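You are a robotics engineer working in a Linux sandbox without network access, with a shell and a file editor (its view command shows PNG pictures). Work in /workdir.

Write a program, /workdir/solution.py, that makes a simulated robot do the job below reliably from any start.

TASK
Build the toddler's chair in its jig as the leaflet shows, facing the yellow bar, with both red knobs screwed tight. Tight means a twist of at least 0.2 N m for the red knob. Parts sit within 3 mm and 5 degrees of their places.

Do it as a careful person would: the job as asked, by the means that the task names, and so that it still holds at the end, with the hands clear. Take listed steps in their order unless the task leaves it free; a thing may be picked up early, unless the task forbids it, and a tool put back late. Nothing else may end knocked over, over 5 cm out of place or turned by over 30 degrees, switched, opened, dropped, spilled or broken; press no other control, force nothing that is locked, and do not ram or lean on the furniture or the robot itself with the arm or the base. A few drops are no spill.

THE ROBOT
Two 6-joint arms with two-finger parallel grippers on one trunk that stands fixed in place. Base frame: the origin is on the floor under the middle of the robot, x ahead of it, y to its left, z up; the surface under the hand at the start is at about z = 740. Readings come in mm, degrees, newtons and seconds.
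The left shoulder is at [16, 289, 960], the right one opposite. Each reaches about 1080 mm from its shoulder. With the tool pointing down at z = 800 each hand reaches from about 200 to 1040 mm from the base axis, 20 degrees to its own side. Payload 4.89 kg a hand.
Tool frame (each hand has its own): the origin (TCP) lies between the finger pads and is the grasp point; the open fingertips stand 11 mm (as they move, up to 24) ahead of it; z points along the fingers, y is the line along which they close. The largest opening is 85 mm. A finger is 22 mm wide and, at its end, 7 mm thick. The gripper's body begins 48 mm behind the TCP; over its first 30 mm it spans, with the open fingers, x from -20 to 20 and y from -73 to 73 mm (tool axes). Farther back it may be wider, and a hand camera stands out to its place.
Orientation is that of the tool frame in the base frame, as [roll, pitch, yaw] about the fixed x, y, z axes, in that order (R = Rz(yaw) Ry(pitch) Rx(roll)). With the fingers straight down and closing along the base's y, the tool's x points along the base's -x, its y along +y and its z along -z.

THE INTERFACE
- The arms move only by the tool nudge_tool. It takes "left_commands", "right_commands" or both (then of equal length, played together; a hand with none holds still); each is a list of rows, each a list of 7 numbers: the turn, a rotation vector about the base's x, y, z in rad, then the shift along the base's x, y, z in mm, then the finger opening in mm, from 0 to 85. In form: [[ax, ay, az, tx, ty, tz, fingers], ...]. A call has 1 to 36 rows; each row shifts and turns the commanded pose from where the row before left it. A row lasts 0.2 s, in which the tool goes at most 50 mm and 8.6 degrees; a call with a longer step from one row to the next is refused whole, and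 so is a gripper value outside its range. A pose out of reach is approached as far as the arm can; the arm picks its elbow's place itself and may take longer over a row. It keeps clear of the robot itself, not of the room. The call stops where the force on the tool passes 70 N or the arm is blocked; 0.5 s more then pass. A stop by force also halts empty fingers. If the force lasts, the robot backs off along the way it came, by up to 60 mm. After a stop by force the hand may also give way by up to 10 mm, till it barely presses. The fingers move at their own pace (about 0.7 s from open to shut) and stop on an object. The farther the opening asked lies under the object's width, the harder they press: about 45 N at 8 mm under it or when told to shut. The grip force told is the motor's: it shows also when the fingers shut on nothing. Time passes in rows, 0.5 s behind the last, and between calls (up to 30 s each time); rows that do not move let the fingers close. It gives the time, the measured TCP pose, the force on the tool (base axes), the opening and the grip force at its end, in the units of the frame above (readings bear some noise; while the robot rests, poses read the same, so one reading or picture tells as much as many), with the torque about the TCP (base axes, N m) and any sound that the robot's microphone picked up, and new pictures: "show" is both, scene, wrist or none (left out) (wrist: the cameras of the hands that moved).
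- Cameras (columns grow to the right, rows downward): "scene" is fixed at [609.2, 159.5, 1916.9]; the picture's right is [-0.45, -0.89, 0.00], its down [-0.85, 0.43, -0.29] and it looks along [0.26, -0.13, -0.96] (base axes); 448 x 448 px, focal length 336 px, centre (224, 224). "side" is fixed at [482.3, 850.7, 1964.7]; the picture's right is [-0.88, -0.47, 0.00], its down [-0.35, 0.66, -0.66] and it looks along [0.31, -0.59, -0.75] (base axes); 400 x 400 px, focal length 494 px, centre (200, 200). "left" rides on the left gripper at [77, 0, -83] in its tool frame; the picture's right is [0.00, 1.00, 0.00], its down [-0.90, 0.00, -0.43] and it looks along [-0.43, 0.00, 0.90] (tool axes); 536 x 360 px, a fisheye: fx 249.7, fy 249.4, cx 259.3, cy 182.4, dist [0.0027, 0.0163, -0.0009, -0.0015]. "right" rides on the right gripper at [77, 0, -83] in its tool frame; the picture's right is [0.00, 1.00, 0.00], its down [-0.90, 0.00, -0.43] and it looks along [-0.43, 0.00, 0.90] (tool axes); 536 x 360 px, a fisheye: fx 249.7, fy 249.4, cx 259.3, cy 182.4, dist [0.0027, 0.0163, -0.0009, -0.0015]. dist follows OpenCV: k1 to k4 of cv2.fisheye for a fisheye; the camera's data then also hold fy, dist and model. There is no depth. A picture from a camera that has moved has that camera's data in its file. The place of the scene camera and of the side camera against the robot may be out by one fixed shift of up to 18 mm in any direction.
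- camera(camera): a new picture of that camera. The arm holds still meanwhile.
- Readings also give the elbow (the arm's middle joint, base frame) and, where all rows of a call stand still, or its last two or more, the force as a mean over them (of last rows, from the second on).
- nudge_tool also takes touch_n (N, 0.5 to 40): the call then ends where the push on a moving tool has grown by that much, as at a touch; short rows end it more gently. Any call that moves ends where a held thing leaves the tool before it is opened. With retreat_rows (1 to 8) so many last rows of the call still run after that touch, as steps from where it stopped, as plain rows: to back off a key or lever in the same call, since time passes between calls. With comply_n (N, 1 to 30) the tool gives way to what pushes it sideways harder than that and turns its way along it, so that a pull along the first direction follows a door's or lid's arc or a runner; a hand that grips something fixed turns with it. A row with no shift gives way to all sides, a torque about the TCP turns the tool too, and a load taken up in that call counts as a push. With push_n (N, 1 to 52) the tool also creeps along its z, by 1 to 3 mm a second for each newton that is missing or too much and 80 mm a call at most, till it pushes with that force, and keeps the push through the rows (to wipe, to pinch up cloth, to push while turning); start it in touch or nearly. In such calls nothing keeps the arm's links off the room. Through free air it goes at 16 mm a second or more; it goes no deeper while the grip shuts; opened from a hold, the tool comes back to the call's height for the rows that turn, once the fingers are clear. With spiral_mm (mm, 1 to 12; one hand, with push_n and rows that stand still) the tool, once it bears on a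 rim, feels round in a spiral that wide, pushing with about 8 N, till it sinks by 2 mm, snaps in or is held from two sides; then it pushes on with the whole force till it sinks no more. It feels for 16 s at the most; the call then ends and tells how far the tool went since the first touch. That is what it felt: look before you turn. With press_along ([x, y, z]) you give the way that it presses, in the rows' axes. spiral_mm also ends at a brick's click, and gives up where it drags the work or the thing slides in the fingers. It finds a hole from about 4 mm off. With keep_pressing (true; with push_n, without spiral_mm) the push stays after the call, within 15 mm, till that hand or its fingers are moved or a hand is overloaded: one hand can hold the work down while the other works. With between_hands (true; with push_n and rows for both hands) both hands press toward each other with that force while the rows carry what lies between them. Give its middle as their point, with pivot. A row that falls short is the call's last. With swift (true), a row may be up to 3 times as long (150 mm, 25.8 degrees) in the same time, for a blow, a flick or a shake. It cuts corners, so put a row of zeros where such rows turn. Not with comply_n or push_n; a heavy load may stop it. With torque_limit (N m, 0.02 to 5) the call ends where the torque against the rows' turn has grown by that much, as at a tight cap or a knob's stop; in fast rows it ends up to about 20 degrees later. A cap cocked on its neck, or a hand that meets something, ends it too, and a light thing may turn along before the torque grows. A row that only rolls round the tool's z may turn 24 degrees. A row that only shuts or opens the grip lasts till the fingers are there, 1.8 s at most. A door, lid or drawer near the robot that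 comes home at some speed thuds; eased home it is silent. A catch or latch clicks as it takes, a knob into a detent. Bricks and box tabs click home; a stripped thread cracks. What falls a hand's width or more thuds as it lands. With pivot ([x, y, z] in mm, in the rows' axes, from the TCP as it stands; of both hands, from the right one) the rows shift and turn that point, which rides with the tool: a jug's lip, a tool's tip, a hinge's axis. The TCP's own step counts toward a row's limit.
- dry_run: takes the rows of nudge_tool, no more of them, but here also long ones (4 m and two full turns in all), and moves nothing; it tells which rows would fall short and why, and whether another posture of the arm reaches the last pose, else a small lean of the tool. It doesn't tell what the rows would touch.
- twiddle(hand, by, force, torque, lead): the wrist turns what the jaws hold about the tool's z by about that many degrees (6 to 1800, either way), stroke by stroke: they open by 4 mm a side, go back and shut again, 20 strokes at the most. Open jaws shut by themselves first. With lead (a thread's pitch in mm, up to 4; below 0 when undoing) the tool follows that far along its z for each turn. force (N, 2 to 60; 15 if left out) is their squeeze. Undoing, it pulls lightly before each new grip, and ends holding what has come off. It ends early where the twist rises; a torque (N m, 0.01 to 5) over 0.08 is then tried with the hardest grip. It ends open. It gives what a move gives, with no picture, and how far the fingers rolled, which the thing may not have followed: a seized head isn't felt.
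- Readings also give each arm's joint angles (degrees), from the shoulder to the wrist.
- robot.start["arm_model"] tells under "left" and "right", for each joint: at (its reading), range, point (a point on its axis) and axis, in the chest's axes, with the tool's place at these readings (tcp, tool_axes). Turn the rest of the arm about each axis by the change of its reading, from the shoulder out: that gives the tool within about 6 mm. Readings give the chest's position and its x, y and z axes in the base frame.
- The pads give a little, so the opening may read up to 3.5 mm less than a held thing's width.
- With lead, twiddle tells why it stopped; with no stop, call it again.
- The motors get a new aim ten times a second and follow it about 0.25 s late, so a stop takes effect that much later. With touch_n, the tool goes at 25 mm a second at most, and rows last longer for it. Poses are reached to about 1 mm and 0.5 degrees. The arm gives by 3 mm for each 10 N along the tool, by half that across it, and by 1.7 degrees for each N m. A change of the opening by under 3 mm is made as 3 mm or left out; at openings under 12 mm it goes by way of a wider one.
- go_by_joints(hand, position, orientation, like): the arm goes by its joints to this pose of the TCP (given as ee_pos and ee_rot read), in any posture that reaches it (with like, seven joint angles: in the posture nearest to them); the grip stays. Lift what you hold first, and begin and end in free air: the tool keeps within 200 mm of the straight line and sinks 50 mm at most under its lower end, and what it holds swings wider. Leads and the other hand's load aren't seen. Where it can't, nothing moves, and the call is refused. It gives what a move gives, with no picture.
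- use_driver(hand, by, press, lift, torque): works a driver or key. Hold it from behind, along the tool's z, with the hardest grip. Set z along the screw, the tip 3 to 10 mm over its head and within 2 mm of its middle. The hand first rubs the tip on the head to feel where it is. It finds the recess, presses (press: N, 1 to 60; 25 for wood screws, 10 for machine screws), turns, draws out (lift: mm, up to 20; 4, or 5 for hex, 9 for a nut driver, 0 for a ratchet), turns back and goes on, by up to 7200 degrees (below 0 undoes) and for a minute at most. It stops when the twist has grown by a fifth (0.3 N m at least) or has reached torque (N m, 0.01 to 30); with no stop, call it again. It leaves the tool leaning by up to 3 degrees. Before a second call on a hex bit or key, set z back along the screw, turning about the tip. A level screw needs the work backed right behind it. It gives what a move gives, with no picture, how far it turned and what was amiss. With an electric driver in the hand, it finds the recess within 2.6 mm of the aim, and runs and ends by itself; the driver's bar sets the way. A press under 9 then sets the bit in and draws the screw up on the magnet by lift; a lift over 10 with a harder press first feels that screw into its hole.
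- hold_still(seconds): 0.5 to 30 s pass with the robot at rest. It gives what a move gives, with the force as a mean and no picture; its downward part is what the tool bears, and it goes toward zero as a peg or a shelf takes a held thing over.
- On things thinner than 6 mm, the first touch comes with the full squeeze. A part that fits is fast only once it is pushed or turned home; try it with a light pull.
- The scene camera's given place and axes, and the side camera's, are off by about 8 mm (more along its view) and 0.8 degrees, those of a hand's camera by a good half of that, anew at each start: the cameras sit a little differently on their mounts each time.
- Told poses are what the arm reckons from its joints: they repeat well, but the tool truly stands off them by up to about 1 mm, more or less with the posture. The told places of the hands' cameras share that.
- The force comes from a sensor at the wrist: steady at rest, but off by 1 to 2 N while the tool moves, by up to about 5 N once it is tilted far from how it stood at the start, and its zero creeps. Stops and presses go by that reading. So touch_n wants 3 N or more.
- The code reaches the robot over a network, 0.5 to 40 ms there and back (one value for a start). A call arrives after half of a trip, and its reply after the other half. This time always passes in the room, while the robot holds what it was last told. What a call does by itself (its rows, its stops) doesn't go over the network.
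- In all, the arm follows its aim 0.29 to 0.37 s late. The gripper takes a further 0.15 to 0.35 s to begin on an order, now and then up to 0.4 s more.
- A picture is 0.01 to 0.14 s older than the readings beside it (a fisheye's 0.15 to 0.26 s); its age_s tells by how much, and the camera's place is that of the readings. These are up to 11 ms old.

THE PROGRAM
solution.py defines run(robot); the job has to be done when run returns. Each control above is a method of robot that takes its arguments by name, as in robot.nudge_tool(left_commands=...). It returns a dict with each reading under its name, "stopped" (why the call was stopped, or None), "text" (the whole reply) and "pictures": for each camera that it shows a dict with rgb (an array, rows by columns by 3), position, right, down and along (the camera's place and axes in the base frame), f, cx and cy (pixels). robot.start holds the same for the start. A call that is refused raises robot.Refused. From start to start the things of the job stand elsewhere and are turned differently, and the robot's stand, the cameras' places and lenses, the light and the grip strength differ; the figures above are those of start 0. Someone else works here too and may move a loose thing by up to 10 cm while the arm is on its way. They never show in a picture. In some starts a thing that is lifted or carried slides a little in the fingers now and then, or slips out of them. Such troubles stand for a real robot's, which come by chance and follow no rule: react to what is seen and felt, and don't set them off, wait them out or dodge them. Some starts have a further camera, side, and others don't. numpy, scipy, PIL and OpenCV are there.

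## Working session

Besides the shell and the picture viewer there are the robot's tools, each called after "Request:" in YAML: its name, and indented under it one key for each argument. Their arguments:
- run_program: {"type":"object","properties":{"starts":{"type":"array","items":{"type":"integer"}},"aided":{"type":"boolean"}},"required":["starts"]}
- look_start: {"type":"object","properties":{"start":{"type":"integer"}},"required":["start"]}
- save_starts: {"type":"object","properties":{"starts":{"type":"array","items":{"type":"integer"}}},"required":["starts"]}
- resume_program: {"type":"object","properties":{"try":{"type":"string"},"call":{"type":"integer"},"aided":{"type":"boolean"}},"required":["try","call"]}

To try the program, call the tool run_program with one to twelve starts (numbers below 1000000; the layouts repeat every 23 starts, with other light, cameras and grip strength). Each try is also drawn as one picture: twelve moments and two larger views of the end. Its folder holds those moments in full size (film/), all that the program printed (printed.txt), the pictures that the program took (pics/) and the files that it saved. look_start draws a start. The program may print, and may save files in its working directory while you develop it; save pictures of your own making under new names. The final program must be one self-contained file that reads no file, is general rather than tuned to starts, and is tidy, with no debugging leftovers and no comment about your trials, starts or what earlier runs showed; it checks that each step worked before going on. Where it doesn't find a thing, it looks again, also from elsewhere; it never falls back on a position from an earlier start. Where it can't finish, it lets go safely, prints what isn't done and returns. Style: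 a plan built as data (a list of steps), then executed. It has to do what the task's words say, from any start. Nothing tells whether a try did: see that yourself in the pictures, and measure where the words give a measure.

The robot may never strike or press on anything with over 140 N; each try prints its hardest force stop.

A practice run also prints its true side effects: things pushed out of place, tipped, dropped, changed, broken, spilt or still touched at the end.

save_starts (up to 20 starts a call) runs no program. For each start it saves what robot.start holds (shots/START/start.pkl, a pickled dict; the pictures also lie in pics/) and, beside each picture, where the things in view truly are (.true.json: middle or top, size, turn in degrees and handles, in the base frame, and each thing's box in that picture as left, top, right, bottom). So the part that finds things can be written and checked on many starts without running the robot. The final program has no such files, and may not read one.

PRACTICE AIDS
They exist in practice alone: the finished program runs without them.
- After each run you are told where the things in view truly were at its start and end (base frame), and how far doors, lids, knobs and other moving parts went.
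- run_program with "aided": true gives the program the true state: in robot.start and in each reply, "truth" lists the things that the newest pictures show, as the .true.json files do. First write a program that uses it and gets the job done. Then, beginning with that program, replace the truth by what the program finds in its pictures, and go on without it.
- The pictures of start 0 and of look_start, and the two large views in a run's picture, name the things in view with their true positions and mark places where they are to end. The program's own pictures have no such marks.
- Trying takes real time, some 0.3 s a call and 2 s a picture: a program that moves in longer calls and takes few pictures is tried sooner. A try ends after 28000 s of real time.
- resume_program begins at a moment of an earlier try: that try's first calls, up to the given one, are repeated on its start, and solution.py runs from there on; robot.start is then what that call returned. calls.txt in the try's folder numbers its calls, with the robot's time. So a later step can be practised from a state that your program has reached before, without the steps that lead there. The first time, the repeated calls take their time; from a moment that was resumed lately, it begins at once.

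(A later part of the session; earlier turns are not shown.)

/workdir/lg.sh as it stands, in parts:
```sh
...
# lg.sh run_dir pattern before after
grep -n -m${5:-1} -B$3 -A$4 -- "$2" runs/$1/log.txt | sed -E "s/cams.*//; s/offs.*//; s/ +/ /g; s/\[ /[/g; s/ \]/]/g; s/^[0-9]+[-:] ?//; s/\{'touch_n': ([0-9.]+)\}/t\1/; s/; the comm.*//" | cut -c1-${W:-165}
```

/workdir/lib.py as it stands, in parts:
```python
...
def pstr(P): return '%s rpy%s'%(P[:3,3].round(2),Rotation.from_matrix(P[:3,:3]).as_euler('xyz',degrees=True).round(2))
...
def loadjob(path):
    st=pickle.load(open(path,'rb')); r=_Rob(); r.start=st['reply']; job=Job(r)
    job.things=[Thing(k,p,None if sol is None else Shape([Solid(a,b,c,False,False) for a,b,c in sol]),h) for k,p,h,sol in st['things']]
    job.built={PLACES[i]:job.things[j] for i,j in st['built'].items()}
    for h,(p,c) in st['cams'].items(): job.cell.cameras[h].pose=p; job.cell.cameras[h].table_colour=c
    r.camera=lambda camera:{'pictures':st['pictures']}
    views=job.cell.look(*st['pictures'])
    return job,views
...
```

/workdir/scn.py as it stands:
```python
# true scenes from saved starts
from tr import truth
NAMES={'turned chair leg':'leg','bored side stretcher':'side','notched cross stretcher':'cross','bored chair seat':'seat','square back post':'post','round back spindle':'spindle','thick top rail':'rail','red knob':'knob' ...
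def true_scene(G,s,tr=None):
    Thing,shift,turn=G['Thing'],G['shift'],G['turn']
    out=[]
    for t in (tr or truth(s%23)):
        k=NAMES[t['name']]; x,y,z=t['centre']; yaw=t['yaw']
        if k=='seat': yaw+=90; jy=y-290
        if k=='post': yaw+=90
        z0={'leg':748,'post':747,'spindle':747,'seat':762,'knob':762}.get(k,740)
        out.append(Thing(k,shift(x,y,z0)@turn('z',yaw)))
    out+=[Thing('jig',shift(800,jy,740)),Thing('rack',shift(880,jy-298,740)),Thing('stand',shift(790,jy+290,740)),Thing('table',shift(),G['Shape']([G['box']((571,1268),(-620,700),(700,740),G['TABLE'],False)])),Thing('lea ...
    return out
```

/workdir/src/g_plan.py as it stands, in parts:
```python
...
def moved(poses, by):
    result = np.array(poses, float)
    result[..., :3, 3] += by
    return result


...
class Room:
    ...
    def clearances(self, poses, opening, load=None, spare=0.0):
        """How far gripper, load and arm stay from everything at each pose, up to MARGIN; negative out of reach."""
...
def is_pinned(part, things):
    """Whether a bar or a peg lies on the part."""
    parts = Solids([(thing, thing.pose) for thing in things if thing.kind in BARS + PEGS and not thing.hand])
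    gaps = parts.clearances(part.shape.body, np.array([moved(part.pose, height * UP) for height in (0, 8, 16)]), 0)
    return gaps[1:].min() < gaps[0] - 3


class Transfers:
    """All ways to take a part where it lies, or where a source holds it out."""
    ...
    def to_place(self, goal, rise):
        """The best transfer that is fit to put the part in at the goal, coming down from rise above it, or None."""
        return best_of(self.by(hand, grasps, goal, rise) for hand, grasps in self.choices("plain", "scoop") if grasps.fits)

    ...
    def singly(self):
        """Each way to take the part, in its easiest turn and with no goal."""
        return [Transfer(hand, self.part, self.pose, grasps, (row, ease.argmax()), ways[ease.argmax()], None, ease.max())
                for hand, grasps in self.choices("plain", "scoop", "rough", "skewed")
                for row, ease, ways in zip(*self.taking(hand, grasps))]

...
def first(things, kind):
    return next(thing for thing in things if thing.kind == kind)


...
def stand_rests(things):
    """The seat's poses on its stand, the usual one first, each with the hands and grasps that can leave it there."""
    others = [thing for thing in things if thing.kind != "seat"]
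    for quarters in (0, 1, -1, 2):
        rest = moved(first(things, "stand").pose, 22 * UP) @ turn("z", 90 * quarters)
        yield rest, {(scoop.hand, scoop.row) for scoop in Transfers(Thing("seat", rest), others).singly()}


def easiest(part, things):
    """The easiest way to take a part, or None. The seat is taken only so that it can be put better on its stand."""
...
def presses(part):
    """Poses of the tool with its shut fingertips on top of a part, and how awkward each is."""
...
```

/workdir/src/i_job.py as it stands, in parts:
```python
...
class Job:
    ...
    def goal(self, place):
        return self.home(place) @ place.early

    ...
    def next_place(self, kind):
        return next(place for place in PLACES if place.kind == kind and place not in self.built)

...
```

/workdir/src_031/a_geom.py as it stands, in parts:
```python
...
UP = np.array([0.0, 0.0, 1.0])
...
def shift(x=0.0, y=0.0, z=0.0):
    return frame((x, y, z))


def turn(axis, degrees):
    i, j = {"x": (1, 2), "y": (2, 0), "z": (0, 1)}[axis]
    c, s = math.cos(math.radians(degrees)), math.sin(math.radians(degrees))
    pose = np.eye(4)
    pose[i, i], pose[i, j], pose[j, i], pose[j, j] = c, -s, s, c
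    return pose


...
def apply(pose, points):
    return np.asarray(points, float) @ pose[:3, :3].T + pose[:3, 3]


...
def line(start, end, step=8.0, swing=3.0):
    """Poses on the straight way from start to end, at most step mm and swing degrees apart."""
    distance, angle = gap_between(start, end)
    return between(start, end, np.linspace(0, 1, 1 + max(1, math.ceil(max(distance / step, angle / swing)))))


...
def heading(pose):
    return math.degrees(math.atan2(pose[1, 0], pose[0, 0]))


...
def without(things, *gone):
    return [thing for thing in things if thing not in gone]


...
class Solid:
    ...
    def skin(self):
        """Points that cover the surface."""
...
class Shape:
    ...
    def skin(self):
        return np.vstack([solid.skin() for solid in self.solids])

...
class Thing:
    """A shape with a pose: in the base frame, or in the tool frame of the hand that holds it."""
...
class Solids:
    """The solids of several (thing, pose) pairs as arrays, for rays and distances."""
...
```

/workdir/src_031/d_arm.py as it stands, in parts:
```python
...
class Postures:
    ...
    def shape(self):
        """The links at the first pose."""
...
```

```bash
cd /workdir; sed -E "s/cams.*//; s/ +/ /g; s/\[ /[/g; s/ \]/]/g" runs/032_start59/log.txt | grep -v "confirm\|look0" | cut -c1-190 | tail -52
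```

```text
 #288 755s l 15 [916.1 361.7 1070.2] rpy[-179.7 24.9 115.1] dev [-0.3 0.5 -1.] [-0.02 0.29 -0.03] F [-0.7, 0.0, -0.3] T [-0.04, -0.11, 0.02] g 84.8 
 #290 758s l 10 [877.4 140.7 1087.6] rpy[179.9 9.7 140.] dev [-0.5 -0.2 0.1] [0.27 0.17 0.02] F [-0.2, -0.2, -0.1] T [0.02, -0.05, 0.01] g 84.8 
 #292 760s l 10 [652.3 65.3 1067.2] rpy[179.7 25. 164.6] dev [0.4 -0.1 0.3] [0.26 -0.07 -0.27] F [-0.4, -0.5, -0.1] T [0.07, -0.09, 0.02] g 84.8 
 #294 764s l 12 [753. 49.1 1065.1] rpy[-179.6 20.2 -144.7] dev [-0.1 0.3 -0.1] [-0.19 -0.38 0.16] F [0.1, -1.3, 0.6] T [0.16, 0.01, 0.07] g 84.8 
 #296 768s l 18 [560.3 480.3 1119.6] rpy[179.8 10.1 -179.9] dev [0.3 0.3 -0.4] [0.2 -0.1 0.13] F [-0.3, -1.1, 0.4] T [0.16, -0.06, 0.03] g 84.8 
 #297 770s r 7 [682. -435.5 1120.1] rpy[-179.8 4.8 -180.] dev [0.3 1.1 -0.1] [-0.2 0.2 -0.02] F [-0.3, 0.1, -0.2] T [-0.02, -0.05, 0.01] g 85.2 
 #299 774s r 15 [864. -404.6 1087.7] rpy[-180. 25.1 -114.8] dev [-0.2 -0.8 0.2] [0.09 -0.04 0.2] F [0.4, 0.3, 0.8] T [-0.09, 0.06, 0.04] g 85.2 
 #301 776s r 11 [840.1 -151.5 1108.7] rpy[179.9 10.1 -140.] dev [0.5 -0. -0.3] [0.14 -0.01 0.02] F [0.2, -0.1, 0.5] T [0.01, 0.03, 0.03] g 85.2 
 #303 779s r 9 [717.4 -17.5 1067.6] rpy[-179.8 24.7 -164.8] dev [0.1 0. 0.5] [-0.25 0.24 0.12] F [0.9, -0.1, -0.2] T [0.0, 0.07, 0.05] g 85.2 
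 #305 782s r 12 [749. -54.4 1098.1] rpy[179.6 20.3 144.5] dev [-0.4 -0.5 -0.4] [0.13 -0.46 -0.36] F [0.5, 0.1, -0.4] T [-0.04, 0.08, -0.01] g 85.2 
 #307 786s r 18 [560.1 -480. 1119.7] rpy[-179.7 10. -179.9] dev [0.1 0. -0.3] [-0.3 -0. 0.05] F [0.7, 0.4, 0.2] T [-0.06, 0.12, 0.0] g 85.2 
STEP clear the jig call 307 real 306 cpu 3 
STEP lay out the bars call 307 real 306 cpu 3 
STEP fit a cross call 307 real 340 cpu 36 
 take cross right plain score 6.2 [978. 457.4 753.2] rpy[86.4 0.6 71.7] source way [0.06 -0.26 0.96] goal [798.6 49.2 796.] rpy[0. 0. 90.]
 take cross left plain score -0.8 [978. 457.4 753.2] rpy[86.4 0.6 71.7] way [-0.21 -0.45 0.87] goal [741.4 -86.8 1073.6] rpy[12.6 -8.9 48.7]
 #308 818s l 1 [560.2 480.3 1119.7] rpy[179.8 10.1 -179.9] dev [-0.1 0. 0.1] [0. 0. 0.] F [-0.3, -0.7, 0.0] T [0.1, -0.06, 0.02] g 32.0 
 #309 824s l 24 [934.5 328.9 893.6] rpy[176. -29.4 73.5] dev [-0.2 0.1 0.1] [0.13 0.06 -0.19] F [0.3, -1.4, 0.6] T [0.15, 0.02, 0.1] g 32.0 
 sight cross 0.92 [1.4 -0.3 0.] true [987.0, 456.0, 752.0] tilt 90 err [-0. -1. 2.] lean 86
 #311 830s l 21 {'touch_n': 7} [953.5 364.3 824.4] rpy[176. -29.4 73.5] dev [0.8 -0.1 0.5] [0.13 0.06 -0.27] F [0.5, -1.7, 0.8] T [0.17, 0.05, 0.12] g 32.0 
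 sight cross 0.89 [0.2 0.7 0.] true [987.0, 456.0, 752.0] tilt 90 err [0. -1. 2.] lean 86
 #313 832s l 3 [957.9 374.4 807.2] rpy[176. -29.4 73.5] dev [0.9 0.4 0.7] [0.13 0.06 -0.22] F [0.2, -1.8, 0.4] T [0.21, 0.01, 0.1] g 32.0 
 #314 835s l 11 {'touch_n': 7} [965.4 391.9 771.9] rpy[176. -29.3 74.] dev [0.2 -0.1 0.2] [0.03 0.08 0.28] F [0.8, -1.5, 0.5] T [0.18, 0.08, 0.12] g 32.0 
 #315 836s l 1 [965.3 391.7 771.8] rpy[176.1 -29.3 73.9] dev [0.1 -0.3 0.1] [0.06 0.17 0.23] F [0.3, -1.6, 0.9] T [0.17, 0.08, 0.1] g 16.0 
 #316 838s l 7 [965.3 391.7 821.8] rpy[176.1 -29.3 74.] dev [0.1 -0.3 0.1] [0.06 0.17 0.33] F [0.0, -1.4, -0.7] T [0.17, -0.03, 0.05] g 16.0 
 #317 840s l 7 [949.6 356.1 891.7] rpy[176.1 -29.3 74.] dev [0.3 0.4 0.3] [0. 0. 0.] F [0.4, -1.4, -0.1] T [0.13, 0.05, 0.09] g 16.0 
 #318 848s l 35 [684.4 -128.2 1074.3] rpy[96.3 -14. 78.7] dev [-0.7 -0.1 -0.3] [-0.04 -0.13 -0.22] F [-0.2, 0.1, -1.3] T [-0.01, -0.14, -0.05] g 16.0 
 #319 850s r 1 [560.2 -479.9 1119.7] rpy[-179.7 10. -179.9] dev [0.1 0.1 0.] [0. 0. 0.] F [0.5, -0.1, 0.2] T [0.0, 0.09, 0.0] g 40.0 
 #320 851s r 4 [560. -479.6 1160.2] rpy[-179.7 10. -179.9] dev [-0.2 0.3 0.5] [0. 0. 0.] F [0.6, -0.5, 0.1] T [0.06, 0.09, 0.02] g 40.0 
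 #321 855s r 16 [747.5 -109.2 1157.3] rpy[167.2 8.6 -131.2] dev [0.6 -0.1 0.1] [-0.11 0.38 0.14] F [0.1, -0.2, 0.1] T [0.02, 0.0, 0.01] g 40.0 
 gauge cross 0.87 vs home [-138.2 54.8 277.6] rpy[11.7 -8.9 -40.9] hold [47.7 -6.8 52.6] rpy[-90.6 -29.5 -0.2]
 #324 859s r 3 [746.5 -105.5 1137.4] rpy[168.2 9.2 -131.1] dev [-0.6 -0.2 -0.5] [0.26 -0.1 -0.22] F [0.2, 0.2, 0.9] T [-0.05, 0.02, 0.04] g 40.0 
 #325 862s r 10 {'touch_n': 7} [745. -95.3 1099.6] rpy[168.4 8.7 -130.6] dev [0.5 -0.3 0.3] [-0.25 0.08 0.25] F [0.1, -0.5, 0.9] T [0.05, 0.01, 0.02] g 40.0 
 #326 863s r 1 [744.9 -95.1 1099.8] rpy[168.3 8.6 -130.7] dev [0.4 -0.1 0.5] [-0.26 0.22 0.17] F [-0.3, 0.6, 2.0] T [0.02, 0.26, 0.04] g 24.0 
 #327 864s l 1 [684.7 -128.3 1074.3] rpy[96.3 -14. 78.7] dev [0.3 -0.1 0.] [0. 0. 0.] F [0.0, 0.3, -0.3] T [0.02, -0.1, -0.07] g 32.4 
 #328 866s l 6 [625.6 -117.9 1080.9] rpy[96.3 -14. 78.7] dev [-0. 0.2 0.2] [0. 0. 0.] F [0.0, 0.2, -0.7] T [0.02, -0.15, -0.06] g 32.4 
 #329 872s l 27 [560.3 479.5 1120.2] rpy[180. 10.1 179.8] dev [0.3 -0.5 0.2] [-0. -0.1 -0.2] F [-0.1, -0.4, 0.2] T [0.05, -0.03, 0.01] g 32.4 
 #330 874s l 1 [560.4 479.4 1120.2] rpy[-180. 10.1 -180.] dev [0.1 -0.1 0.] [-0. 0. 0.2] F [-0.1, -0.8, 0.4] T [0.12, -0.04, 0.02] g 84.8 
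 #331 878s r 19 [798.8 49.4 852.3] rpy[-179.7 -0.2 -89.7] dev [0.2 0.2 -0.4] [-0.2 -0.3 0.29] F [0.5, -0.8, 0.3] T [0.12, 0.09, 0.02] g 24.0 
 #332 887s l 30 [695.5 136.8 888.] rpy[179.5 -60. -39.8] dev [0.1 1. 0.5] [-0.19 0.16 -0.23] F [-1.5, 0.8, -1.3] T [-0.16, -0.26, 0.0] g 84.8 
 watching
 gauge cross 0.87 vs home [-0.4 0.8 27.7] rpy[0.4 -0. -0.2] hold [0.4 0. 28.3] rpy[-179.6 0.1 -179.7]
 #335 892s r 3 [799.7 49.1 855.2] rpy[-179.7 -0.2 -89.7] dev [0.4 -0.6 0.3] [0.01 0.41 -0.21] F [0.2, -0.5, -0.2] T [0.06, 0.03, 0.02] g 24.0 
 #336 893s r 3 [798.9 50.1 845.9] rpy[-179.2 -0.3 -89.7] dev [-0.4 0.4 0.] [-0.09 -0.09 -0.21] F [0.5, -0.6, 0.2] T [0.08, 0.08, 0.03] g 24.0 
 #337 897s r 23 {'touch_n': 5} [799.2 49.8 831.4] rpy[-179.2 0. -89.2] dev [-0.1 0.1 8.] [0.21 -0.09 0.29] F [0.3, -0.8, 0.9] T [0.07, 0.08, 0.0] g 24.0 stopped in row 19 (right hand): the f
 #338 905s r 36 [800. 50.1 829.7] rpy[-179.3 -0.4 -89.5] dev [0.7 0.4 -0.2] [-0.19 0. -0.01] F [0.2, -0.6, -0.5] T [0.02, 0.02, -0.03] g 24.0 
 #339 907s r 7 {'touch_n': 7} [800. 50. 823.8] rpy[-179.3 -0.3 -89.5] dev [0.7 0.3 0.4] [-0.09 0.01 -0.01] F [0.6, -0.6, 1.3] T [0.1, 0.12, -0.04] g 24.0 
 gauge cross 0.78 vs home [-0.1 -0.2 -1.] rpy[-0.1 -0.4 0.1] hold [0.7 0.6 28.3] rpy[-179.4 0.7 -179.6]
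 insert True
 #342 912s r 1 [799.8 50. 823.5] rpy[-179.3 -0.3 -89.5] dev [0.5 0.3 0.1] [-0.09 0.01 -0.01] F [0.3, -0.3, 0.1] T [0.04, 0.07, 0.02] g 40.4 
 #343 914s r 7 [799.2 50. 884.1] rpy[-179.3 -0.3 -89.5] dev [0.6 -0. 0.8] [-0.09 0.01 -0.01] F [0.2, -0.3, -0.6] T [0.05, 0.03, 0.0] g 40.4 
 is_at True 0.83/257 [0.1 0.4 -0.2] rpy[1.3 -0. 0.1]
```

View /workdir/runs/032_start59/film.png

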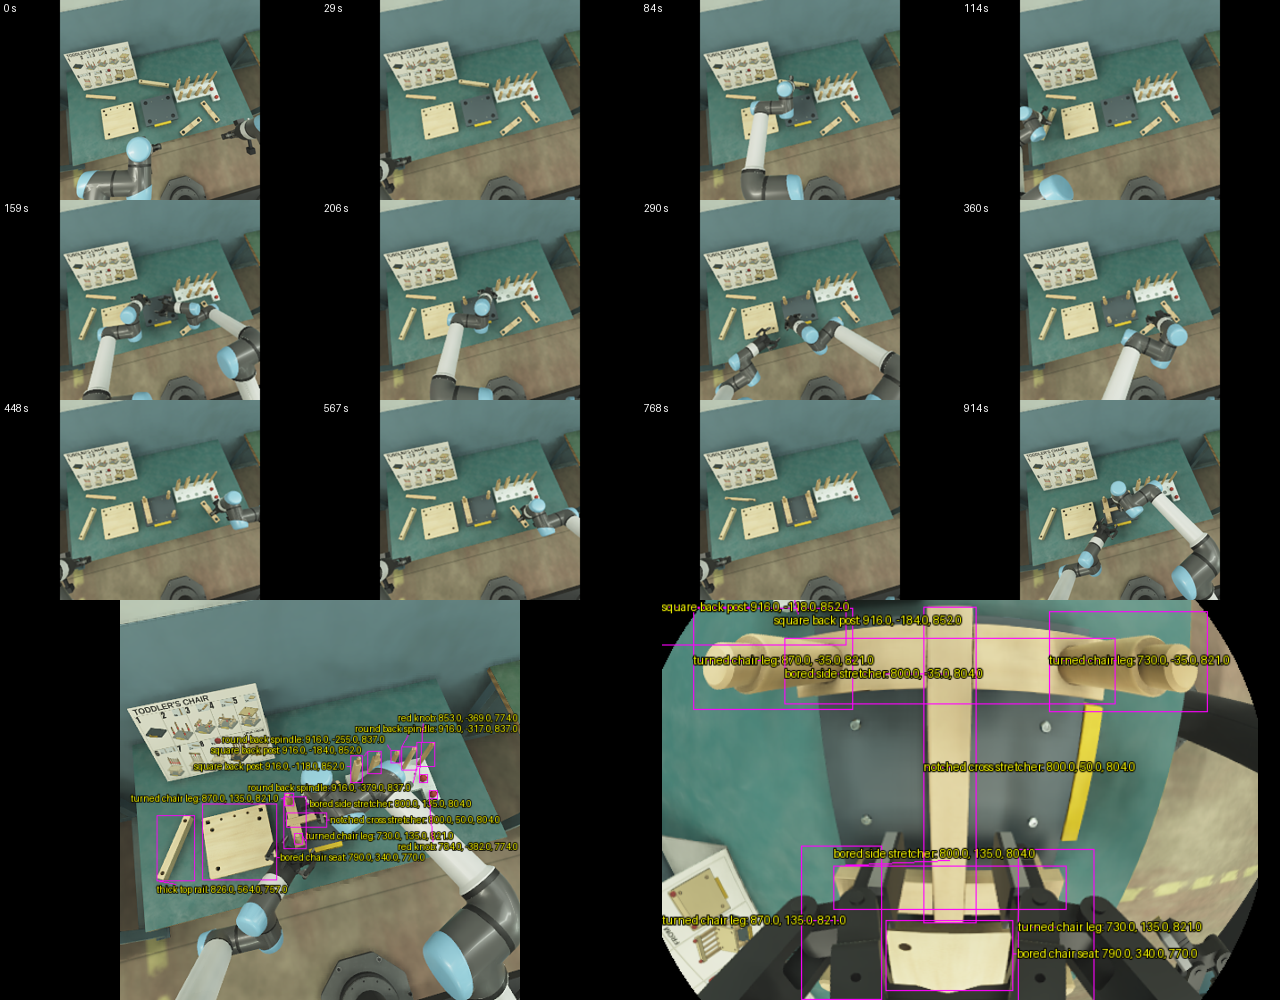

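Request:
resume_program:
  try: "031_start79"
  call: 336
  aided: true

```text
start 79: the program ran to its end; ended at 1645 s after 289 calls; force stops 0; side effects: none; picture: runs/033_start79/film.png
truly, at the start (base frame, mm): turned chair leg middle [844.0, -168.0, 823.0], turned -90.0 degrees; turned chair leg middle [844.0, -234.0, 823.0], turned -90.0 degrees; turned chair leg middle [844.0, -300.0, 823.0], turned -90.0 degrees; turned chair leg middle [844.0, -366.0, 823.0], turned -90.0 degrees; bored side stretcher middle [646.0, -105.0, 748.0], turned 78.0 degrees; bored side stretcher middle [1031.0, -370.0, 748.0], turned -117.0 degrees; notched cross stretcher middle [1006.0, 237.0, 748.0], turned -90.0 degrees; bored chair seat middle [790.0, 290.0, 770.0], turned -90.0 degrees; square back post middle [916.0, -168.0, 852.0], turned -90.0 degrees; square back post middle [916.0, -234.0, 852.0], turned -90.0 degrees; round back spindle middle [916.0, -305.0, 837.0], turned -90.0 degrees; round back spindle middle [916.0, -367.0, 837.0], turned -90.0 degrees; round back spindle middle [916.0, -429.0, 837.0], turned -90.0 degrees; thick top rail middle [945.0, 340.0, 757.0], turned -97.0 degrees; red knob middle [850.0, -417.0, 774.0], turned -86.0 degrees; red knob middle [802.0, -441.0, 774.0], turned -86.0 degrees
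truly, at the end (base frame, mm): turned chair leg middle [870.0, 85.0, 821.0], turned -81.0 degrees; turned chair leg middle [730.0, -85.0, 821.0], turned -102.0 degrees; turned chair leg middle [730.0, 85.0, 821.0], turned -88.0 degrees; turned chair leg middle [870.0, -85.0, 821.0], turned -93.0 degrees; bored side stretcher middle [800.0, -85.0, 804.0], turned -180.0 degrees; notched cross stretcher middle [800.0, 0.0, 804.0], turned 90.0 degrees; bored chair seat middle [809.0, 0.0, 888.0], turned -90.0 degrees; square back post middle [900.0, -96.0, 986.0], turned -89.0 degrees; square back post middle [900.0, 96.0, 986.0], turned -90.0 degrees; round back spindle middle [900.0, -48.0, 971.0], turned -75.0 degrees; round back spindle middle [900.0, 0.0, 971.0], turned -75.0 degrees; round back spindle middle [900.0, 48.0, 971.0], turned -90.0 degrees; thick top rail middle [900.0, 0.0, 1063.0], turned -90.0 degrees; red knob middle [850.0, -417.0, 774.0], turned -86.0 degrees; red knob middle [802.0, -441.0, 774.0], turned -86.0 degrees
The chair is built.
```

Request:
resume_program:
  try: "031_start57"
  call: 70
  aided: true

```text
start 57: the program ran to its end; ended at 961 s after 268 calls; force stops 0; side effects: none; picture: runs/034_start57/film.png
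truly, at the start (base frame, mm): turned chair leg middle [844.0, -168.0, 823.0], turned -90.0 degrees; turned chair leg middle [844.0, -234.0, 823.0], turned -90.0 degrees; turned chair leg middle [844.0, -300.0, 823.0], turned -90.0 degrees; turned chair leg middle [844.0, -366.0, 823.0], turned -90.0 degrees; bored side stretcher middle [703.0, -321.0, 748.0], turned 129.0 degrees; bored side stretcher middle [633.0, -85.0, 748.0], turned 101.0 degrees; notched cross stretcher middle [1046.0, -35.0, 748.0], turned -21.0 degrees; bored chair seat middle [790.0, 290.0, 770.0], turned -90.0 degrees; square back post middle [916.0, -168.0, 852.0], turned -90.0 degrees; square back post middle [916.0, -234.0, 852.0], turned -90.0 degrees; round back spindle middle [916.0, -305.0, 837.0], turned -90.0 degrees; round back spindle middle [916.0, -367.0, 837.0], turned -90.0 degrees; round back spindle middle [916.0, -429.0, 837.0], turned -90.0 degrees; thick top rail middle [961.0, 354.0, 757.0], turned -87.0 degrees; red knob middle [874.0, -444.0, 774.0], turned -92.0 degrees; red knob middle [784.0, -432.0, 774.0], turned -90.0 degrees
truly, at the end (base frame, mm): turned chair leg middle [870.0, 85.0, 821.0], turned -94.0 degrees; turned chair leg middle [730.0, -85.0, 821.0], turned -96.0 degrees; turned chair leg middle [730.0, 85.0, 821.0], turned -90.0 degrees; turned chair leg middle [870.0, -85.0, 821.0], turned -90.0 degrees; bored side stretcher middle [800.0, -85.0, 804.0], turned 180.0 degrees; bored side stretcher middle [800.0, 85.0, 804.0], turned -180.0 degrees; notched cross stretcher middle [800.0, 1.0, 804.0], turned 90.0 degrees; bored chair seat middle [790.0, 290.0, 770.0], turned -90.0 degrees; square back post middle [916.0, -168.0, 852.0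], turned -90.0 degrees; square back post middle [916.0, -234.0, 852.0], turned -90.0 degrees; round back spindle middle [916.0, -305.0, 837.0], turned -90.0 degrees; round back spindle middle [916.0, -367.0, 837.0], turned -90.0 degrees; round back spindle middle [916.0, -429.0, 837.0], turned -90.0 degrees; thick top rail middle [961.0, 354.0, 757.0], turned -87.0 degrees; red knob middle [874.0, -444.0, 774.0], turned -92.0 degrees; red knob middle [784.0, -432.0, 774.0], turned -90.0 degrees
fit a cross: the part slipped out of the fingers
The chair is built.
```

```bash
cd /workdir; for r in 033_start79 034_start57; do sed -E "s/cams.*//; s/ +/ /g; s/\[ /[/g; s/ \]/]/g" runs/$r/log.txt | grep "STEP\|take\|MISHAP\|put_away\|INSPE" | cut -c1-170; echo; done
```

```text
STEP clear the hands call 336 real 358 cpu 1 
STEP look over the table call 337 real 359 cpu 1 
STEP clear the jig call 359 real 379 cpu 4 
 take rail right plain score 2.0 [772.3 37.4 844.9] rpy[179.5 0. 96.3] way [-0.01 -0. 1.] goal False
 put_away rail
STEP lay out the bars call 375 real 422 cpu 12 
STEP fit a cross call 375 real 499 cpu 88 
 take cross right plain score 6.4 [660.3 -2.8 751.2] rpy[87.4 0.1 83.] source way [-0.47 -0.5 0.72] goal [799.5 0.5 796.] rpy[0. 0. -90.]
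 take cross left plain score -2.1 [660.3 -2.8 751.2] rpy[87.4 0.1 83.] way [-0.07 -0.25 0.97] goal [763.3 144.6 1016.5] rpy[42.4 -12. -30.4]
STEP fit a seat call 416 real 631 cpu 143 
 take seat left scoop score 5.9 [790.2 291.2 762.] rpy[0. 0. -0.] way [-0.9 0. 0.44] goal [809.5 0.5 889.] rpy[0. 1.5 -0.]
STEP fit a spindle call 450 real 691 cpu 149 
 take spindle right plain score 6.9 [915.4 -429.5 747.] rpy[0. 0. 0.] way [-0.74 -0.2 0.64] goal [900.5 48.5 881.] rpy[0. 0. -0.]
STEP fit a spindle call 476 real 732 cpu 157 
 take spindle right plain score 6.8 [915.6 -367.4 747.] rpy[0. 0. 0.] way [-0.38 -0.66 0.64] goal [900.5 0.5 881.] rpy[0. 0. 15.]
STEP fit a spindle call 500 real 773 cpu 164 
 take spindle right plain score 6.8 [915.6 -305.5 747.] rpy[0. 0. 0.] way [-0.38 -0.66 0.64] goal [900.4 -47.5 881.] rpy[0. 0. 15.]
STEP fit a post call 525 real 813 cpu 171 
 take post right plain score 6.0 [915.8 -234.2 747.] rpy[0. 0. -5.5] way [-0.76 0.07 0.64] goal [900.5 96.5 881.] rpy[0. 0. -0.]
STEP fit a post call 554 real 859 cpu 178 
 take post right plain score 6.4 [916.5 -168.2 747.] rpy[0. 0. -0.7] way [-0.01 -0.77 0.64] goal [900.4 -95.5 881.] rpy[-0. 0. -0.]
STEP fit a rail call 583 real 914 cpu 185 
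 take rail left plain score 2.0 [689.4 -286.6 774.] rpy[180. 0. -90.] source way [-0.55 0.83 -0.09] goal [900.5 0.5 1046.] rpy[0. 0. 90.]
 take rail right plain score 1.5 [689.4 -286.6 774.] rpy[180. 0. -90.] way [0. -0.26 0.97] goal [740.9 -140.6 1110.1] rpy[153.2 -26.8 138.6]

STEP clear the hands call 70 real 66 cpu 0 
STEP look over the table call 71 real 67 cpu 0 
STEP clear the jig call 94 real 89 cpu 4 
 take cross left plain score 1.7 [756.6 -88.5 782.7] rpy[177.7 0.1 -12.4] way [0.01 0.04 1.] goal False
 put_away cross
STEP lay out the bars call 109 real 118 cpu 12 
STEP fit a leg call 109 real 155 cpu 49 
 take leg left plain score 6.9 [843.6 -167.7 748.] rpy[0. 0. 0.] way [-0.56 0.32 0.77] goal [869.4 85.2 746.] rpy[-0. 0. -0.]
STEP fit a leg call 131 real 194 cpu 59 
 take leg right plain score 6.9 [843.7 -366.4 748.] rpy[0. 0. 0.] way [-0.62 -0.17 0.77] goal [869.3 -84.8 746.] rpy[-0. 0. -0.]
STEP fit a leg call 157 real 230 cpu 67 
 take leg right plain score 6.8 [843.8 -300.3 748.] rpy[0. 0. 0.] way [-0.56 -0.32 0.77] goal [729.4 85.3 746.] rpy[0. 0. -0.]
STEP fit a leg call 180 real 264 cpu 76 
 take leg right plain score 6.9 [843.9 -234.2 748.] rpy[0. 0. 0.] way [-0.62 -0.17 0.77] goal [729.3 -84.7 746.] rpy[-0. 0. -0.]
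STEP fit a side call 202 real 296 cpu 82 
 take side left plain score 5.2 [633.3 -84.7 740.] rpy[0. 0. 101.2] way [-0. 0. 1.] goal [799.4 85.2 796.] rpy[0. 0. 180.]
STEP fit a side call 229 real 353 cpu 93 
 take side right plain score 5.4 [702.6 -321.2 740.] rpy[0. 0. 129.] way [-0. 0. 1.] goal [799.3 -84.8 796.] rpy[0. 0. 180.]
STEP fit a cross call 256 real 408 cpu 104 
 take cross left plain score 5.8 [625.7 167.1 756.] rpy[180. 0. -89.8] source way [0.35 0.9 0.28] goal [799.4 0.2 796.] rpy[0. 0. 90.]
 take cross right plain score -0.3 [625.7 167.1 756.] rpy[180. 0. -89.8] way [0. 0. 1.] goal [717. 39.8 1088.9] rpy[-68.2 40.9 -6.4]
MISHAP the part slipped out of the fingers
STEP clear the hands call 268 real 508 cpu 181 
STEP look over the table call 271 real 511 cpu 181 
 INSPECTED cross True [633.1 157.7 756.1] rpy[-180. 0.1 90.1] true [633.0, 157.0, 748.0] tilt 180 err [0. 1. 0.] lean 179
STEP clear the jig call 301 real 574 cpu 212 
STEP lay out the bars call 301 real 574 cpu 212 
STEP fit a cross call 301 real 619 cpu 257 
 take cross left plain score 4.7 [633.1 157.7 756.1] rpy[-180. 0.1 90.1] source way [0.21 0.77 -0.6] goal [799.4 0.2 796.] rpy[0. 0. 90.]
 take cross right plain score -0.4 [633.1 157.7 756.1] rpy[-180. 0.1 90.1] way [0. -0.26 0.97] goal [720.3 213.1 1009.8] rpy[-154.3 -32.2 43.]
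```

```bash
cd /workdir && for s in 63 62; do echo == $s; grep -n "MISHAP\|DROP\|INSPECTED\|take\|put_away" runs/031_start$s/log.txt | sed -E "s/cams.*//; s/ +/ /g; s/\[ /[/g; s/ \]/]/g" | cut -c1-170 | tail -22; done; ls runs/031_start63/look*.pkl | tail -2;  ls runs/031_start62/look*.pkl | tail -2
```

```text
== 63
55: take rail left plain score 4.2 [1047.8 93.7 740.] rpy[0. 0. 161.2] way [-0.47 0.16 0.87] goal [626. -19. 740.] rpy[0. 0. 90.]
76: take leg left plain score 6.9 [843.7 -69.4 748.] rpy[0. 0. -0.] way [-0.56 0.32 0.77] goal [869.8 183.7 746.] rpy[0. 0. -0.1]
110: take leg left plain score 6.9 [843.7 -135.4 748.] rpy[0. 0. -0.] way [-0.56 0.32 0.77] goal [869.6 13.7 746.] rpy[0. 0. -0.1]
138: take leg left plain score 6.9 [843.6 -201.5 748.] rpy[0. 0. -0.] way [-0.56 0.32 0.77] goal [729.8 183.9 746.] rpy[0. 0. -0.1]
170: take leg right plain score 6.9 [843.6 -267.5 748.] rpy[0. 0. -0.] way [-0.62 -0.17 0.77] goal [729.6 13.9 746.] rpy[0. 0. -0.1]
200: take side left plain score 5.1 [737.8 -150.3 740.] rpy[0. 0. 89.8] way [0. 0. 1.] goal [799.8 183.8 796.] rpy[0. 0. 179.9]
232: take side right plain score 5.5 [781.9 -428.6 740.] rpy[0. 0. 9.6] way [-0. -0. 1.] goal [799.6 13.8 796.] rpy[0. 0. -0.1]
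247:DROP side from [797.3 -50.3 926.9] rpy[0.1 0. 1.6] jig [800. 99.]
249:MISHAP the part slipped out of the fingers
301: INSPECTED side True [799.8 -125.4 758.] rpy[-0.7 -11.4 2.1] true [798.0, -125.0, 766.0] tilt 11 err [0. -0. -0.] lean 11
304: take side right plain score 5.6 [799.8 -125.4 758.] rpy[-0.7 -11.4 2.1] way [-0.2 0. 0.98] goal [799.6 13.8 796.] rpy[0. 0. -0.1]
333: take cross left plain score 5.9 [955.3 356.5 740.] rpy[0. 0. 88.8] way [-0. -0. 1.] goal [799.7 98.8 796.] rpy[0. 0. 89.9]
366: take seat left scoop score 6.3 [790.4 388.6 762.] rpy[0. 0. 0.1] way [-0.9 -0. 0.44] goal [809.7 98.8 889.] rpy[0. 1.5 -0.1]
386:DROP seat from [761.6 387.2 972.8] rpy[-0.1 12.5 -0.4] jig [800. 99.]
388:MISHAP the part slipped out of the fingers
437: INSPECTED seat True [658.9 391.9 755.4] rpy[-0.5 -9.4 2.9] true [657.0, 393.0, 762.0] tilt 9 err [1. -1. 1.] lean 9
440:MISHAP no seat can be had
478:MISHAP no seat can be had
516:MISHAP no seat can be had
554:MISHAP no seat can be had
592:MISHAP no seat can be had
== 62
55: take cross left rough score 1.9 [1037.9 412. 740.] rpy[0. 0. 88.8] way [-0.29 0.01 0.96] goal [629. 111. 740.] rpy[0. 0. 90.]
75: take rail left rough score -0.2 [1055. 63.6 740.] rpy[0. 0. 39.2] way [-0.48 0.04 0.88] goal [989. 216. 740.] rpy[0. 0. -60.]
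94: take leg left plain score 6.9 [844.2 -117.3 748.] rpy[0. 0. 0.] way [-0.56 0.32 0.77] goal [870.1 135.8 746.] rpy[0. 0. -0.1]
122: take leg left plain score 6.9 [844.2 -183.2 748.] rpy[0. 0. 0.] way [-0.56 0.32 0.77] goal [869.9 -34.2 746.] rpy[0. 0. -0.1]
151: take leg right plain score 6.8 [844.2 -315.5 748.] rpy[0. 0. 0.] way [-0.56 -0.32 0.77] goal [730.1 136. 746.] rpy[-0. 0. -0.1]
186: take leg right plain score 6.9 [844. -249.3 748.] rpy[0. 0. 0.] way [-0.62 -0.17 0.77] goal [729.9 -34. 746.] rpy[0. 0. -0.1]
214: take side left plain score 5.2 [623.9 -162.1 740.] rpy[0. 0. 97.8] way [-0. 0. 1.] goal [800.1 135.9 796.] rpy[0. 0. 179.9]
246: take side right plain score 5.2 [682.6 -410.3 740.] rpy[0. 0. 80.9] way [-0. -0. 1.] goal [799.9 -34.1 796.] rpy[0. 0. -0.1]
279: take cross left plain score 6.3 [630.7 110. 740.] rpy[0. 0. 90.] way [0. -0. 1.] goal [800. 50.9 796.] rpy[0. 0. 89.9]
313: take seat left scoop score 6.1 [790.6 341.5 762.] rpy[0. 0. -0.1] way [-0.9 0. 0.44] goal [810. 50.9 889.] rpy[0. 1.5 -0.1]
353: take spindle right plain score 6.9 [915.7 -378.9 747.] rpy[0. 0. 0.] way [-0.74 -0.2 0.64] goal [901. 98.8 881.] rpy[-0. 0. -0.1]
368:DROP spindle from [894.7 17. 933.3] rpy[0.1 -0.3 -0.2] jig [800. 51.]
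370:MISHAP the part slipped out of the fingers
416: INSPECTED spindle True [1030.1 90.9 751.7] rpy[90.7 0. -32.] true [981.0, 12.0, 749.0] tilt 91 err [1. 3. 2.] lean 90
419: take spindle right plain score 6.6 [916.1 -316.3 747.] rpy[0. 0. 0.] way [-0.84 -0.22 0.5] goal [901. 98.8 881.] rpy[-0. 0. -0.1]
451: take spindle right plain score 6.5 [916.4 -254.3 747.] rpy[0. 0. 0.] way [-0.54 -0.54 0.64] goal [901. 50.8 881.] rpy[0. 0. 14.9]
481:MISHAP no spindle can be had
520:MISHAP no spindle can be had
556:MISHAP no spindle can be had
592:MISHAP no spindle can be had
628:MISHAP no spindle can be had
664:MISHAP no spindle can be had
runs/031_start63/look0408.pkl
runs/031_start63/look0410.pkl
runs/031_start62/look0479.pkl
runs/031_start62/look0481.pkl
```

View /workdir/runs/031_start63/film.png

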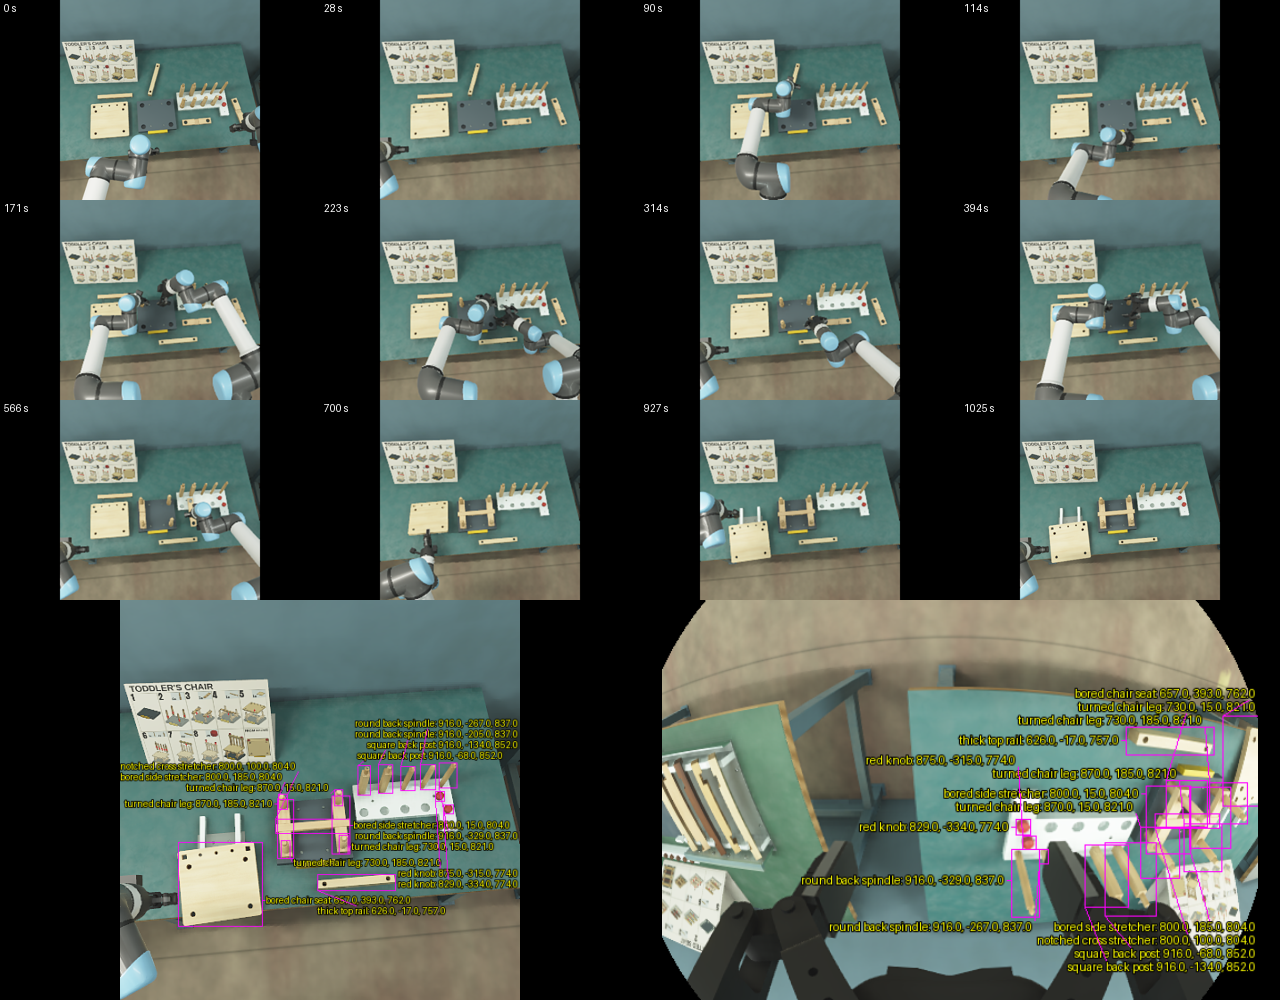

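```bash
cd /workdir && cat > t/d1.py <<'EOF'
from lib import *
job,_=loadjob('runs/031_start63/look0410.pkl'); things=job.things
part=first(things,'seat'); print(pstr(part.pose), first(things,'table').shape.skin.min(0))
others=without(things,part); table=first(things,'table')
print('singly',len(Transfers(part,things).singly()), is_pinned(part,others))
obst=Solids([(t,t.pose) for t in without(others,table)]); poses,costs=presses(part); print(len(poses))
for d in (15,30,45,60):
  for az in range(120,260,20):
    by=apply(turn('z',az),(d,0,0)); there=Thing('seat',moved(part.pose,by))
    gaps=obst.clearances(part.shape.body,moved(line(part.pose,there.pose,6),2*UP),5)
    s=Transfers(there,others).singly()
    print(d,az,gaps.round(1),[(t.hand[0],t.grasps.style,t.row) for t in s],easiest(there,others) is not None)
for rest,w in stand_rests(things): print(heading(rest),w)
EOF
./py t/d1.py
```

```text
[659.52 391.89 755.38] rpy[-0.49 -9.38  3.05] [ 571. -549.  700.]
singly 0 False
1031
15 120 [2.6 3.4 3.4 3.8] [('r', 'scoop', np.int64(5)), ('r', 'scoop', np.int64(4))] False
15 140 [2.6 3.3 3.9 4.6] [('r', 'scoop', np.int64(5)), ('r', 'scoop', np.int64(4))] False
15 160 [2.6 3.4 4.5 4.9] [('r', 'scoop', np.int64(5)), ('r', 'scoop', np.int64(4))] False
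15 180 [2.6 3.4 4.5 5. ] [('r', 'scoop', np.int64(5)), ('r', 'scoop', np.int64(4))] False
15 200 [2.6 3.4 4.4 4.9] [('r', 'scoop', np.int64(5)), ('r', 'scoop', np.int64(4))] False
15 220 [2.6 3.3 4.  4.5] [('r', 'scoop', np.int64(5)), ('r', 'scoop', np.int64(4))] False
15 240 [2.6 3.3 3.4 4. ] [('r', 'scoop', np.int64(5)), ('r', 'scoop', np.int64(4))] False
30 120 [2.6 3.4 3.6 4.2 4.7 5. ] [('r', 'scoop', np.int64(5)), ('r', 'scoop', np.int64(4))] False
30 140 [2.6 3.3 3.9 4.6 5.  5.  5. ] [('r', 'scoop', np.int64(5)), ('r', 'scoop', np.int64(4))] False
30 160 [2.6 3.5 4.5 5.  5.  5. ] [('r', 'scoop', np.int64(5)), ('r', 'scoop', np.int64(4))] False
30 180 [2.6 3.6 4.5 5.  5.  5. ] [('r', 'scoop', np.int64(5)), ('r', 'scoop', np.int64(4)), ('r', 'plain', np.int64(5)), ('r', 'plain', np.int64(4))] False
30 200 [2.6 3.5 4.4 5.  5.  5. ] [('r', 'scoop', np.int64(5)), ('r', 'scoop', np.int64(4))] False
30 220 [2.6 3.3 4.  4.5 5.  5.  5. ] [('r', 'scoop', np.int64(5)), ('r', 'scoop', np.int64(4))] False
30 240 [2.6 3.3 3.6 4.4 4.6 5. ] [('r', 'scoop', np.int64(5)), ('r', 'scoop', np.int64(4))] False
45 120 [2.6 3.4 3.5 4.  4.7 4.9 5.  5.  5. ] [('r', 'scoop', np.int64(5)), ('r', 'scoop', np.int64(4))] False
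45 140 [2.6 3.3 4.2 4.7 5.  5.  5.  5.  5. ] [('r', 'scoop', np.int64(5)), ('r', 'scoop', np.int64(4))] False
45 160 [2.6 3.4 4.5 5.  5.  5.  5.  5.  5. ] [('r', 'scoop', np.int64(5)), ('r', 'scoop', np.int64(4)), ('r', 'plain', np.int64(5)), ('r', 'plain', np.int64(4))] False
45 180 [2.6 3.5 4.5 5.  5.  5.  5.  5.  5. ] [('r', 'scoop', np.int64(5)), ('r', 'scoop', np.int64(4)), ('r', 'plain', np.int64(5)), ('r', 'plain', np.int64(4))] False
45 200 [2.6 3.4 4.4 5.  5.  5.  5.  5.  5. ] [('r', 'scoop', np.int64(5)), ('r', 'scoop', np.int64(4)), ('r', 'plain', np.int64(5)), ('r', 'plain', np.int64(4))] False
45 220 [2.6 3.3 4.4 4.7 5.  5.  5.  5.  5. ] [('r', 'scoop', np.int64(5)), ('r', 'scoop', np.int64(4)), ('r', 'plain', np.int64(5)), ('r', 'plain', np.int64(4))] False
45 240 [2.6 3.3 3.5 4.4 4.4 5.  5.  5.  5. ] [('r', 'scoop', np.int64(5)), ('r', 'scoop', np.int64(4))] False
60 120 [2.6 3.4 3.6 4.2 4.7 5.  5.  5.  5.  5.  5. ] [('r', 'scoop', np.int64(5)), ('r', 'scoop', np.int64(4))] False
60 140 [2.6 3.3 4.4 4.9 5.  5.  5.  5.  5.  5.  5. ] [('r', 'scoop', np.int64(5)), ('r', 'scoop', np.int64(4))] False
60 160 [2.6 3.4 4.5 5.  5.  5.  5.  5.  5.  5.  5.  5. ] [('r', 'scoop', np.int64(5)), ('r', 'scoop', np.int64(4)), ('r', 'plain', np.int64(5)), ('r', 'plain', np.int64(4))] False
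60 180 [2.6 3.6 4.5 5.  5.  5.  5.  5.  5.  5.  5. ] [('r', 'scoop', np.int64(5)), ('r', 'scoop', np.int64(4)), ('r', 'plain', np.int64(5)), ('r', 'plain', np.int64(4))] False
60 200 [2.6 3.4 4.4 5.  5.  5.  5.  5.  5.  5.  5.  5. ] [('r', 'scoop', np.int64(5)), ('r', 'scoop', np.int64(4)), ('r', 'plain', np.int64(5)), ('r', 'plain', np.int64(4))] False
60 220 [2.6 3.3 4.4 4.9 5.  5.  5.  5.  5.  5.  5. ] [('r', 'scoop', np.int64(5)), ('r', 'scoop', np.int64(4)), ('r', 'plain', np.int64(5)), ('r', 'plain', np.int64(4))] False
60 240 [2.6 3.3 3.6 4.4 4.6 5.  5.  5.  5.  5.  5. ] [('r', 'scoop', np.int64(5)), ('r', 'scoop', np.int64(4)), ('r', 'plain', np.int64(5)), ('r', 'plain', np.int64(4))] False
-0.0680179833681346 {('left', np.int64(2)), ('left', np.int64(5)), ('left', np.int64(18)), ('left', np.int64(1)), ('left', np.int64(4)), ('left', np.int64(0)), ('left', np.int64(23)), ('left', np.int64(19)), ('left', np.int64(3))}
89.93198201663186 {('left', np.int64(21)), ('left', np.int64(18)), ('left', np.int64(17)), ('left', np.int64(20)), ('left', np.int64(23)), ('left', np.int64(13)), ('left', np.int64(19)), ('left', np.int64(22)), ('left', np.int64(12))}
-90.06801798336814 {('left', np.int64(9)), ('left', np.int64(5)), ('left', np.int64(8)), ('left', np.int64(11)), ('left', np.int64(1)), ('left', np.int64(7)), ('left', np.int64(10)), ('left', np.int64(0)), ('left', np.int64(6))}
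179.93198201663185 {('left', np.int64(15)), ('left', np.int64(14)), ('left', np.int64(11)), ('left', np.int64(17)), ('left', np.int64(7)), ('left', np.int64(13)), ('left', np.int64(16)), ('left', np.int64(6)), ('left', np.int64(12))}
```

```bash
cd /workdir && cat > t/d1.py <<'EOF'
from lib import *
job,_=loadjob('runs/031_start63/look0410.pkl'); things=job.things
part=first(things,'seat'); others=without(things,part); place=job.next_place('seat')
for d in (15,30):
    there=Thing('seat',moved(part.pose,(-d,0,0)))
    t=Transfers(there,others).to_place(job.goal(place),place.rise); print(d,t and (t.hand,t.row,t.score))
for jy in (-50,0,50,100,150):
  for q in range(1):
    sh=shift(0,jy-100,0)
    oth=[Thing(t.kind,sh@t.pose if t.kind!='table' else t.pose,t.shape) for t in others]
    print(jy,[(t.hand[0],int(t.row)) for t in Transfers(Thing('seat',sh@job.goal(place)),oth).singly() if t.grasps.style=='plain'])
EOF
./py t/d1.py; grep -l "push_n" runs/03*/log.txt runs/02[6-9]*/log.txt; grep -h -B8 -A4 "push_n" runs/03*/log.txt | grep "push_n\|sight" | sed -E "s/cams.*//; s/ +/ /g; s/\[ /[/g; s/ \]/]/g" | cut -c1-200
```

```text
15 ('right', np.int64(5), np.float64(5.304190021664727))
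30 ('right', np.int64(5), np.float64(5.340996217185552))
-50 [('l', 0), ('l', 1), ('l', 2), ('l', 3), ('r', 0), ('r', 1), ('r', 4), ('r', 5)]
0 [('l', 0), ('l', 1), ('l', 2), ('l', 3), ('r', 5), ('r', 4)]
50 [('l', 0), ('l', 1), ('l', 2), ('l', 3), ('r', 5), ('r', 4)]
100 [('l', 0), ('l', 1), ('l', 2), ('l', 3), ('r', 5), ('r', 4)]
150 [('l', 0), ('l', 1), ('l', 2), ('l', 3)]
runs/030_start60/log.txt
runs/029_start36/log.txt
 sight side 0.98 [0.1 1.5 0.] true [1021.0, -192.0, 748.0] tilt 0 err [0. 0. 0.] lean 0
 #33 97s r 15 {'push_n': 12, 'press_along': [0, 0, -1]} [1022.5 -256.4 782.1] rpy[180. 30.5 -119.9] dev [1. 0.2 0.] [0.22 -0.42 0.15] F [-0.9, 1.3, 11.2] T [0.06, -0.14, -0.04] g 0.0 
 sight side 0.99 [0.7 0.5 0.] true [1027.0, -221.0, 748.0] tilt 0 err [-0. 0. 0.] lean 0
```

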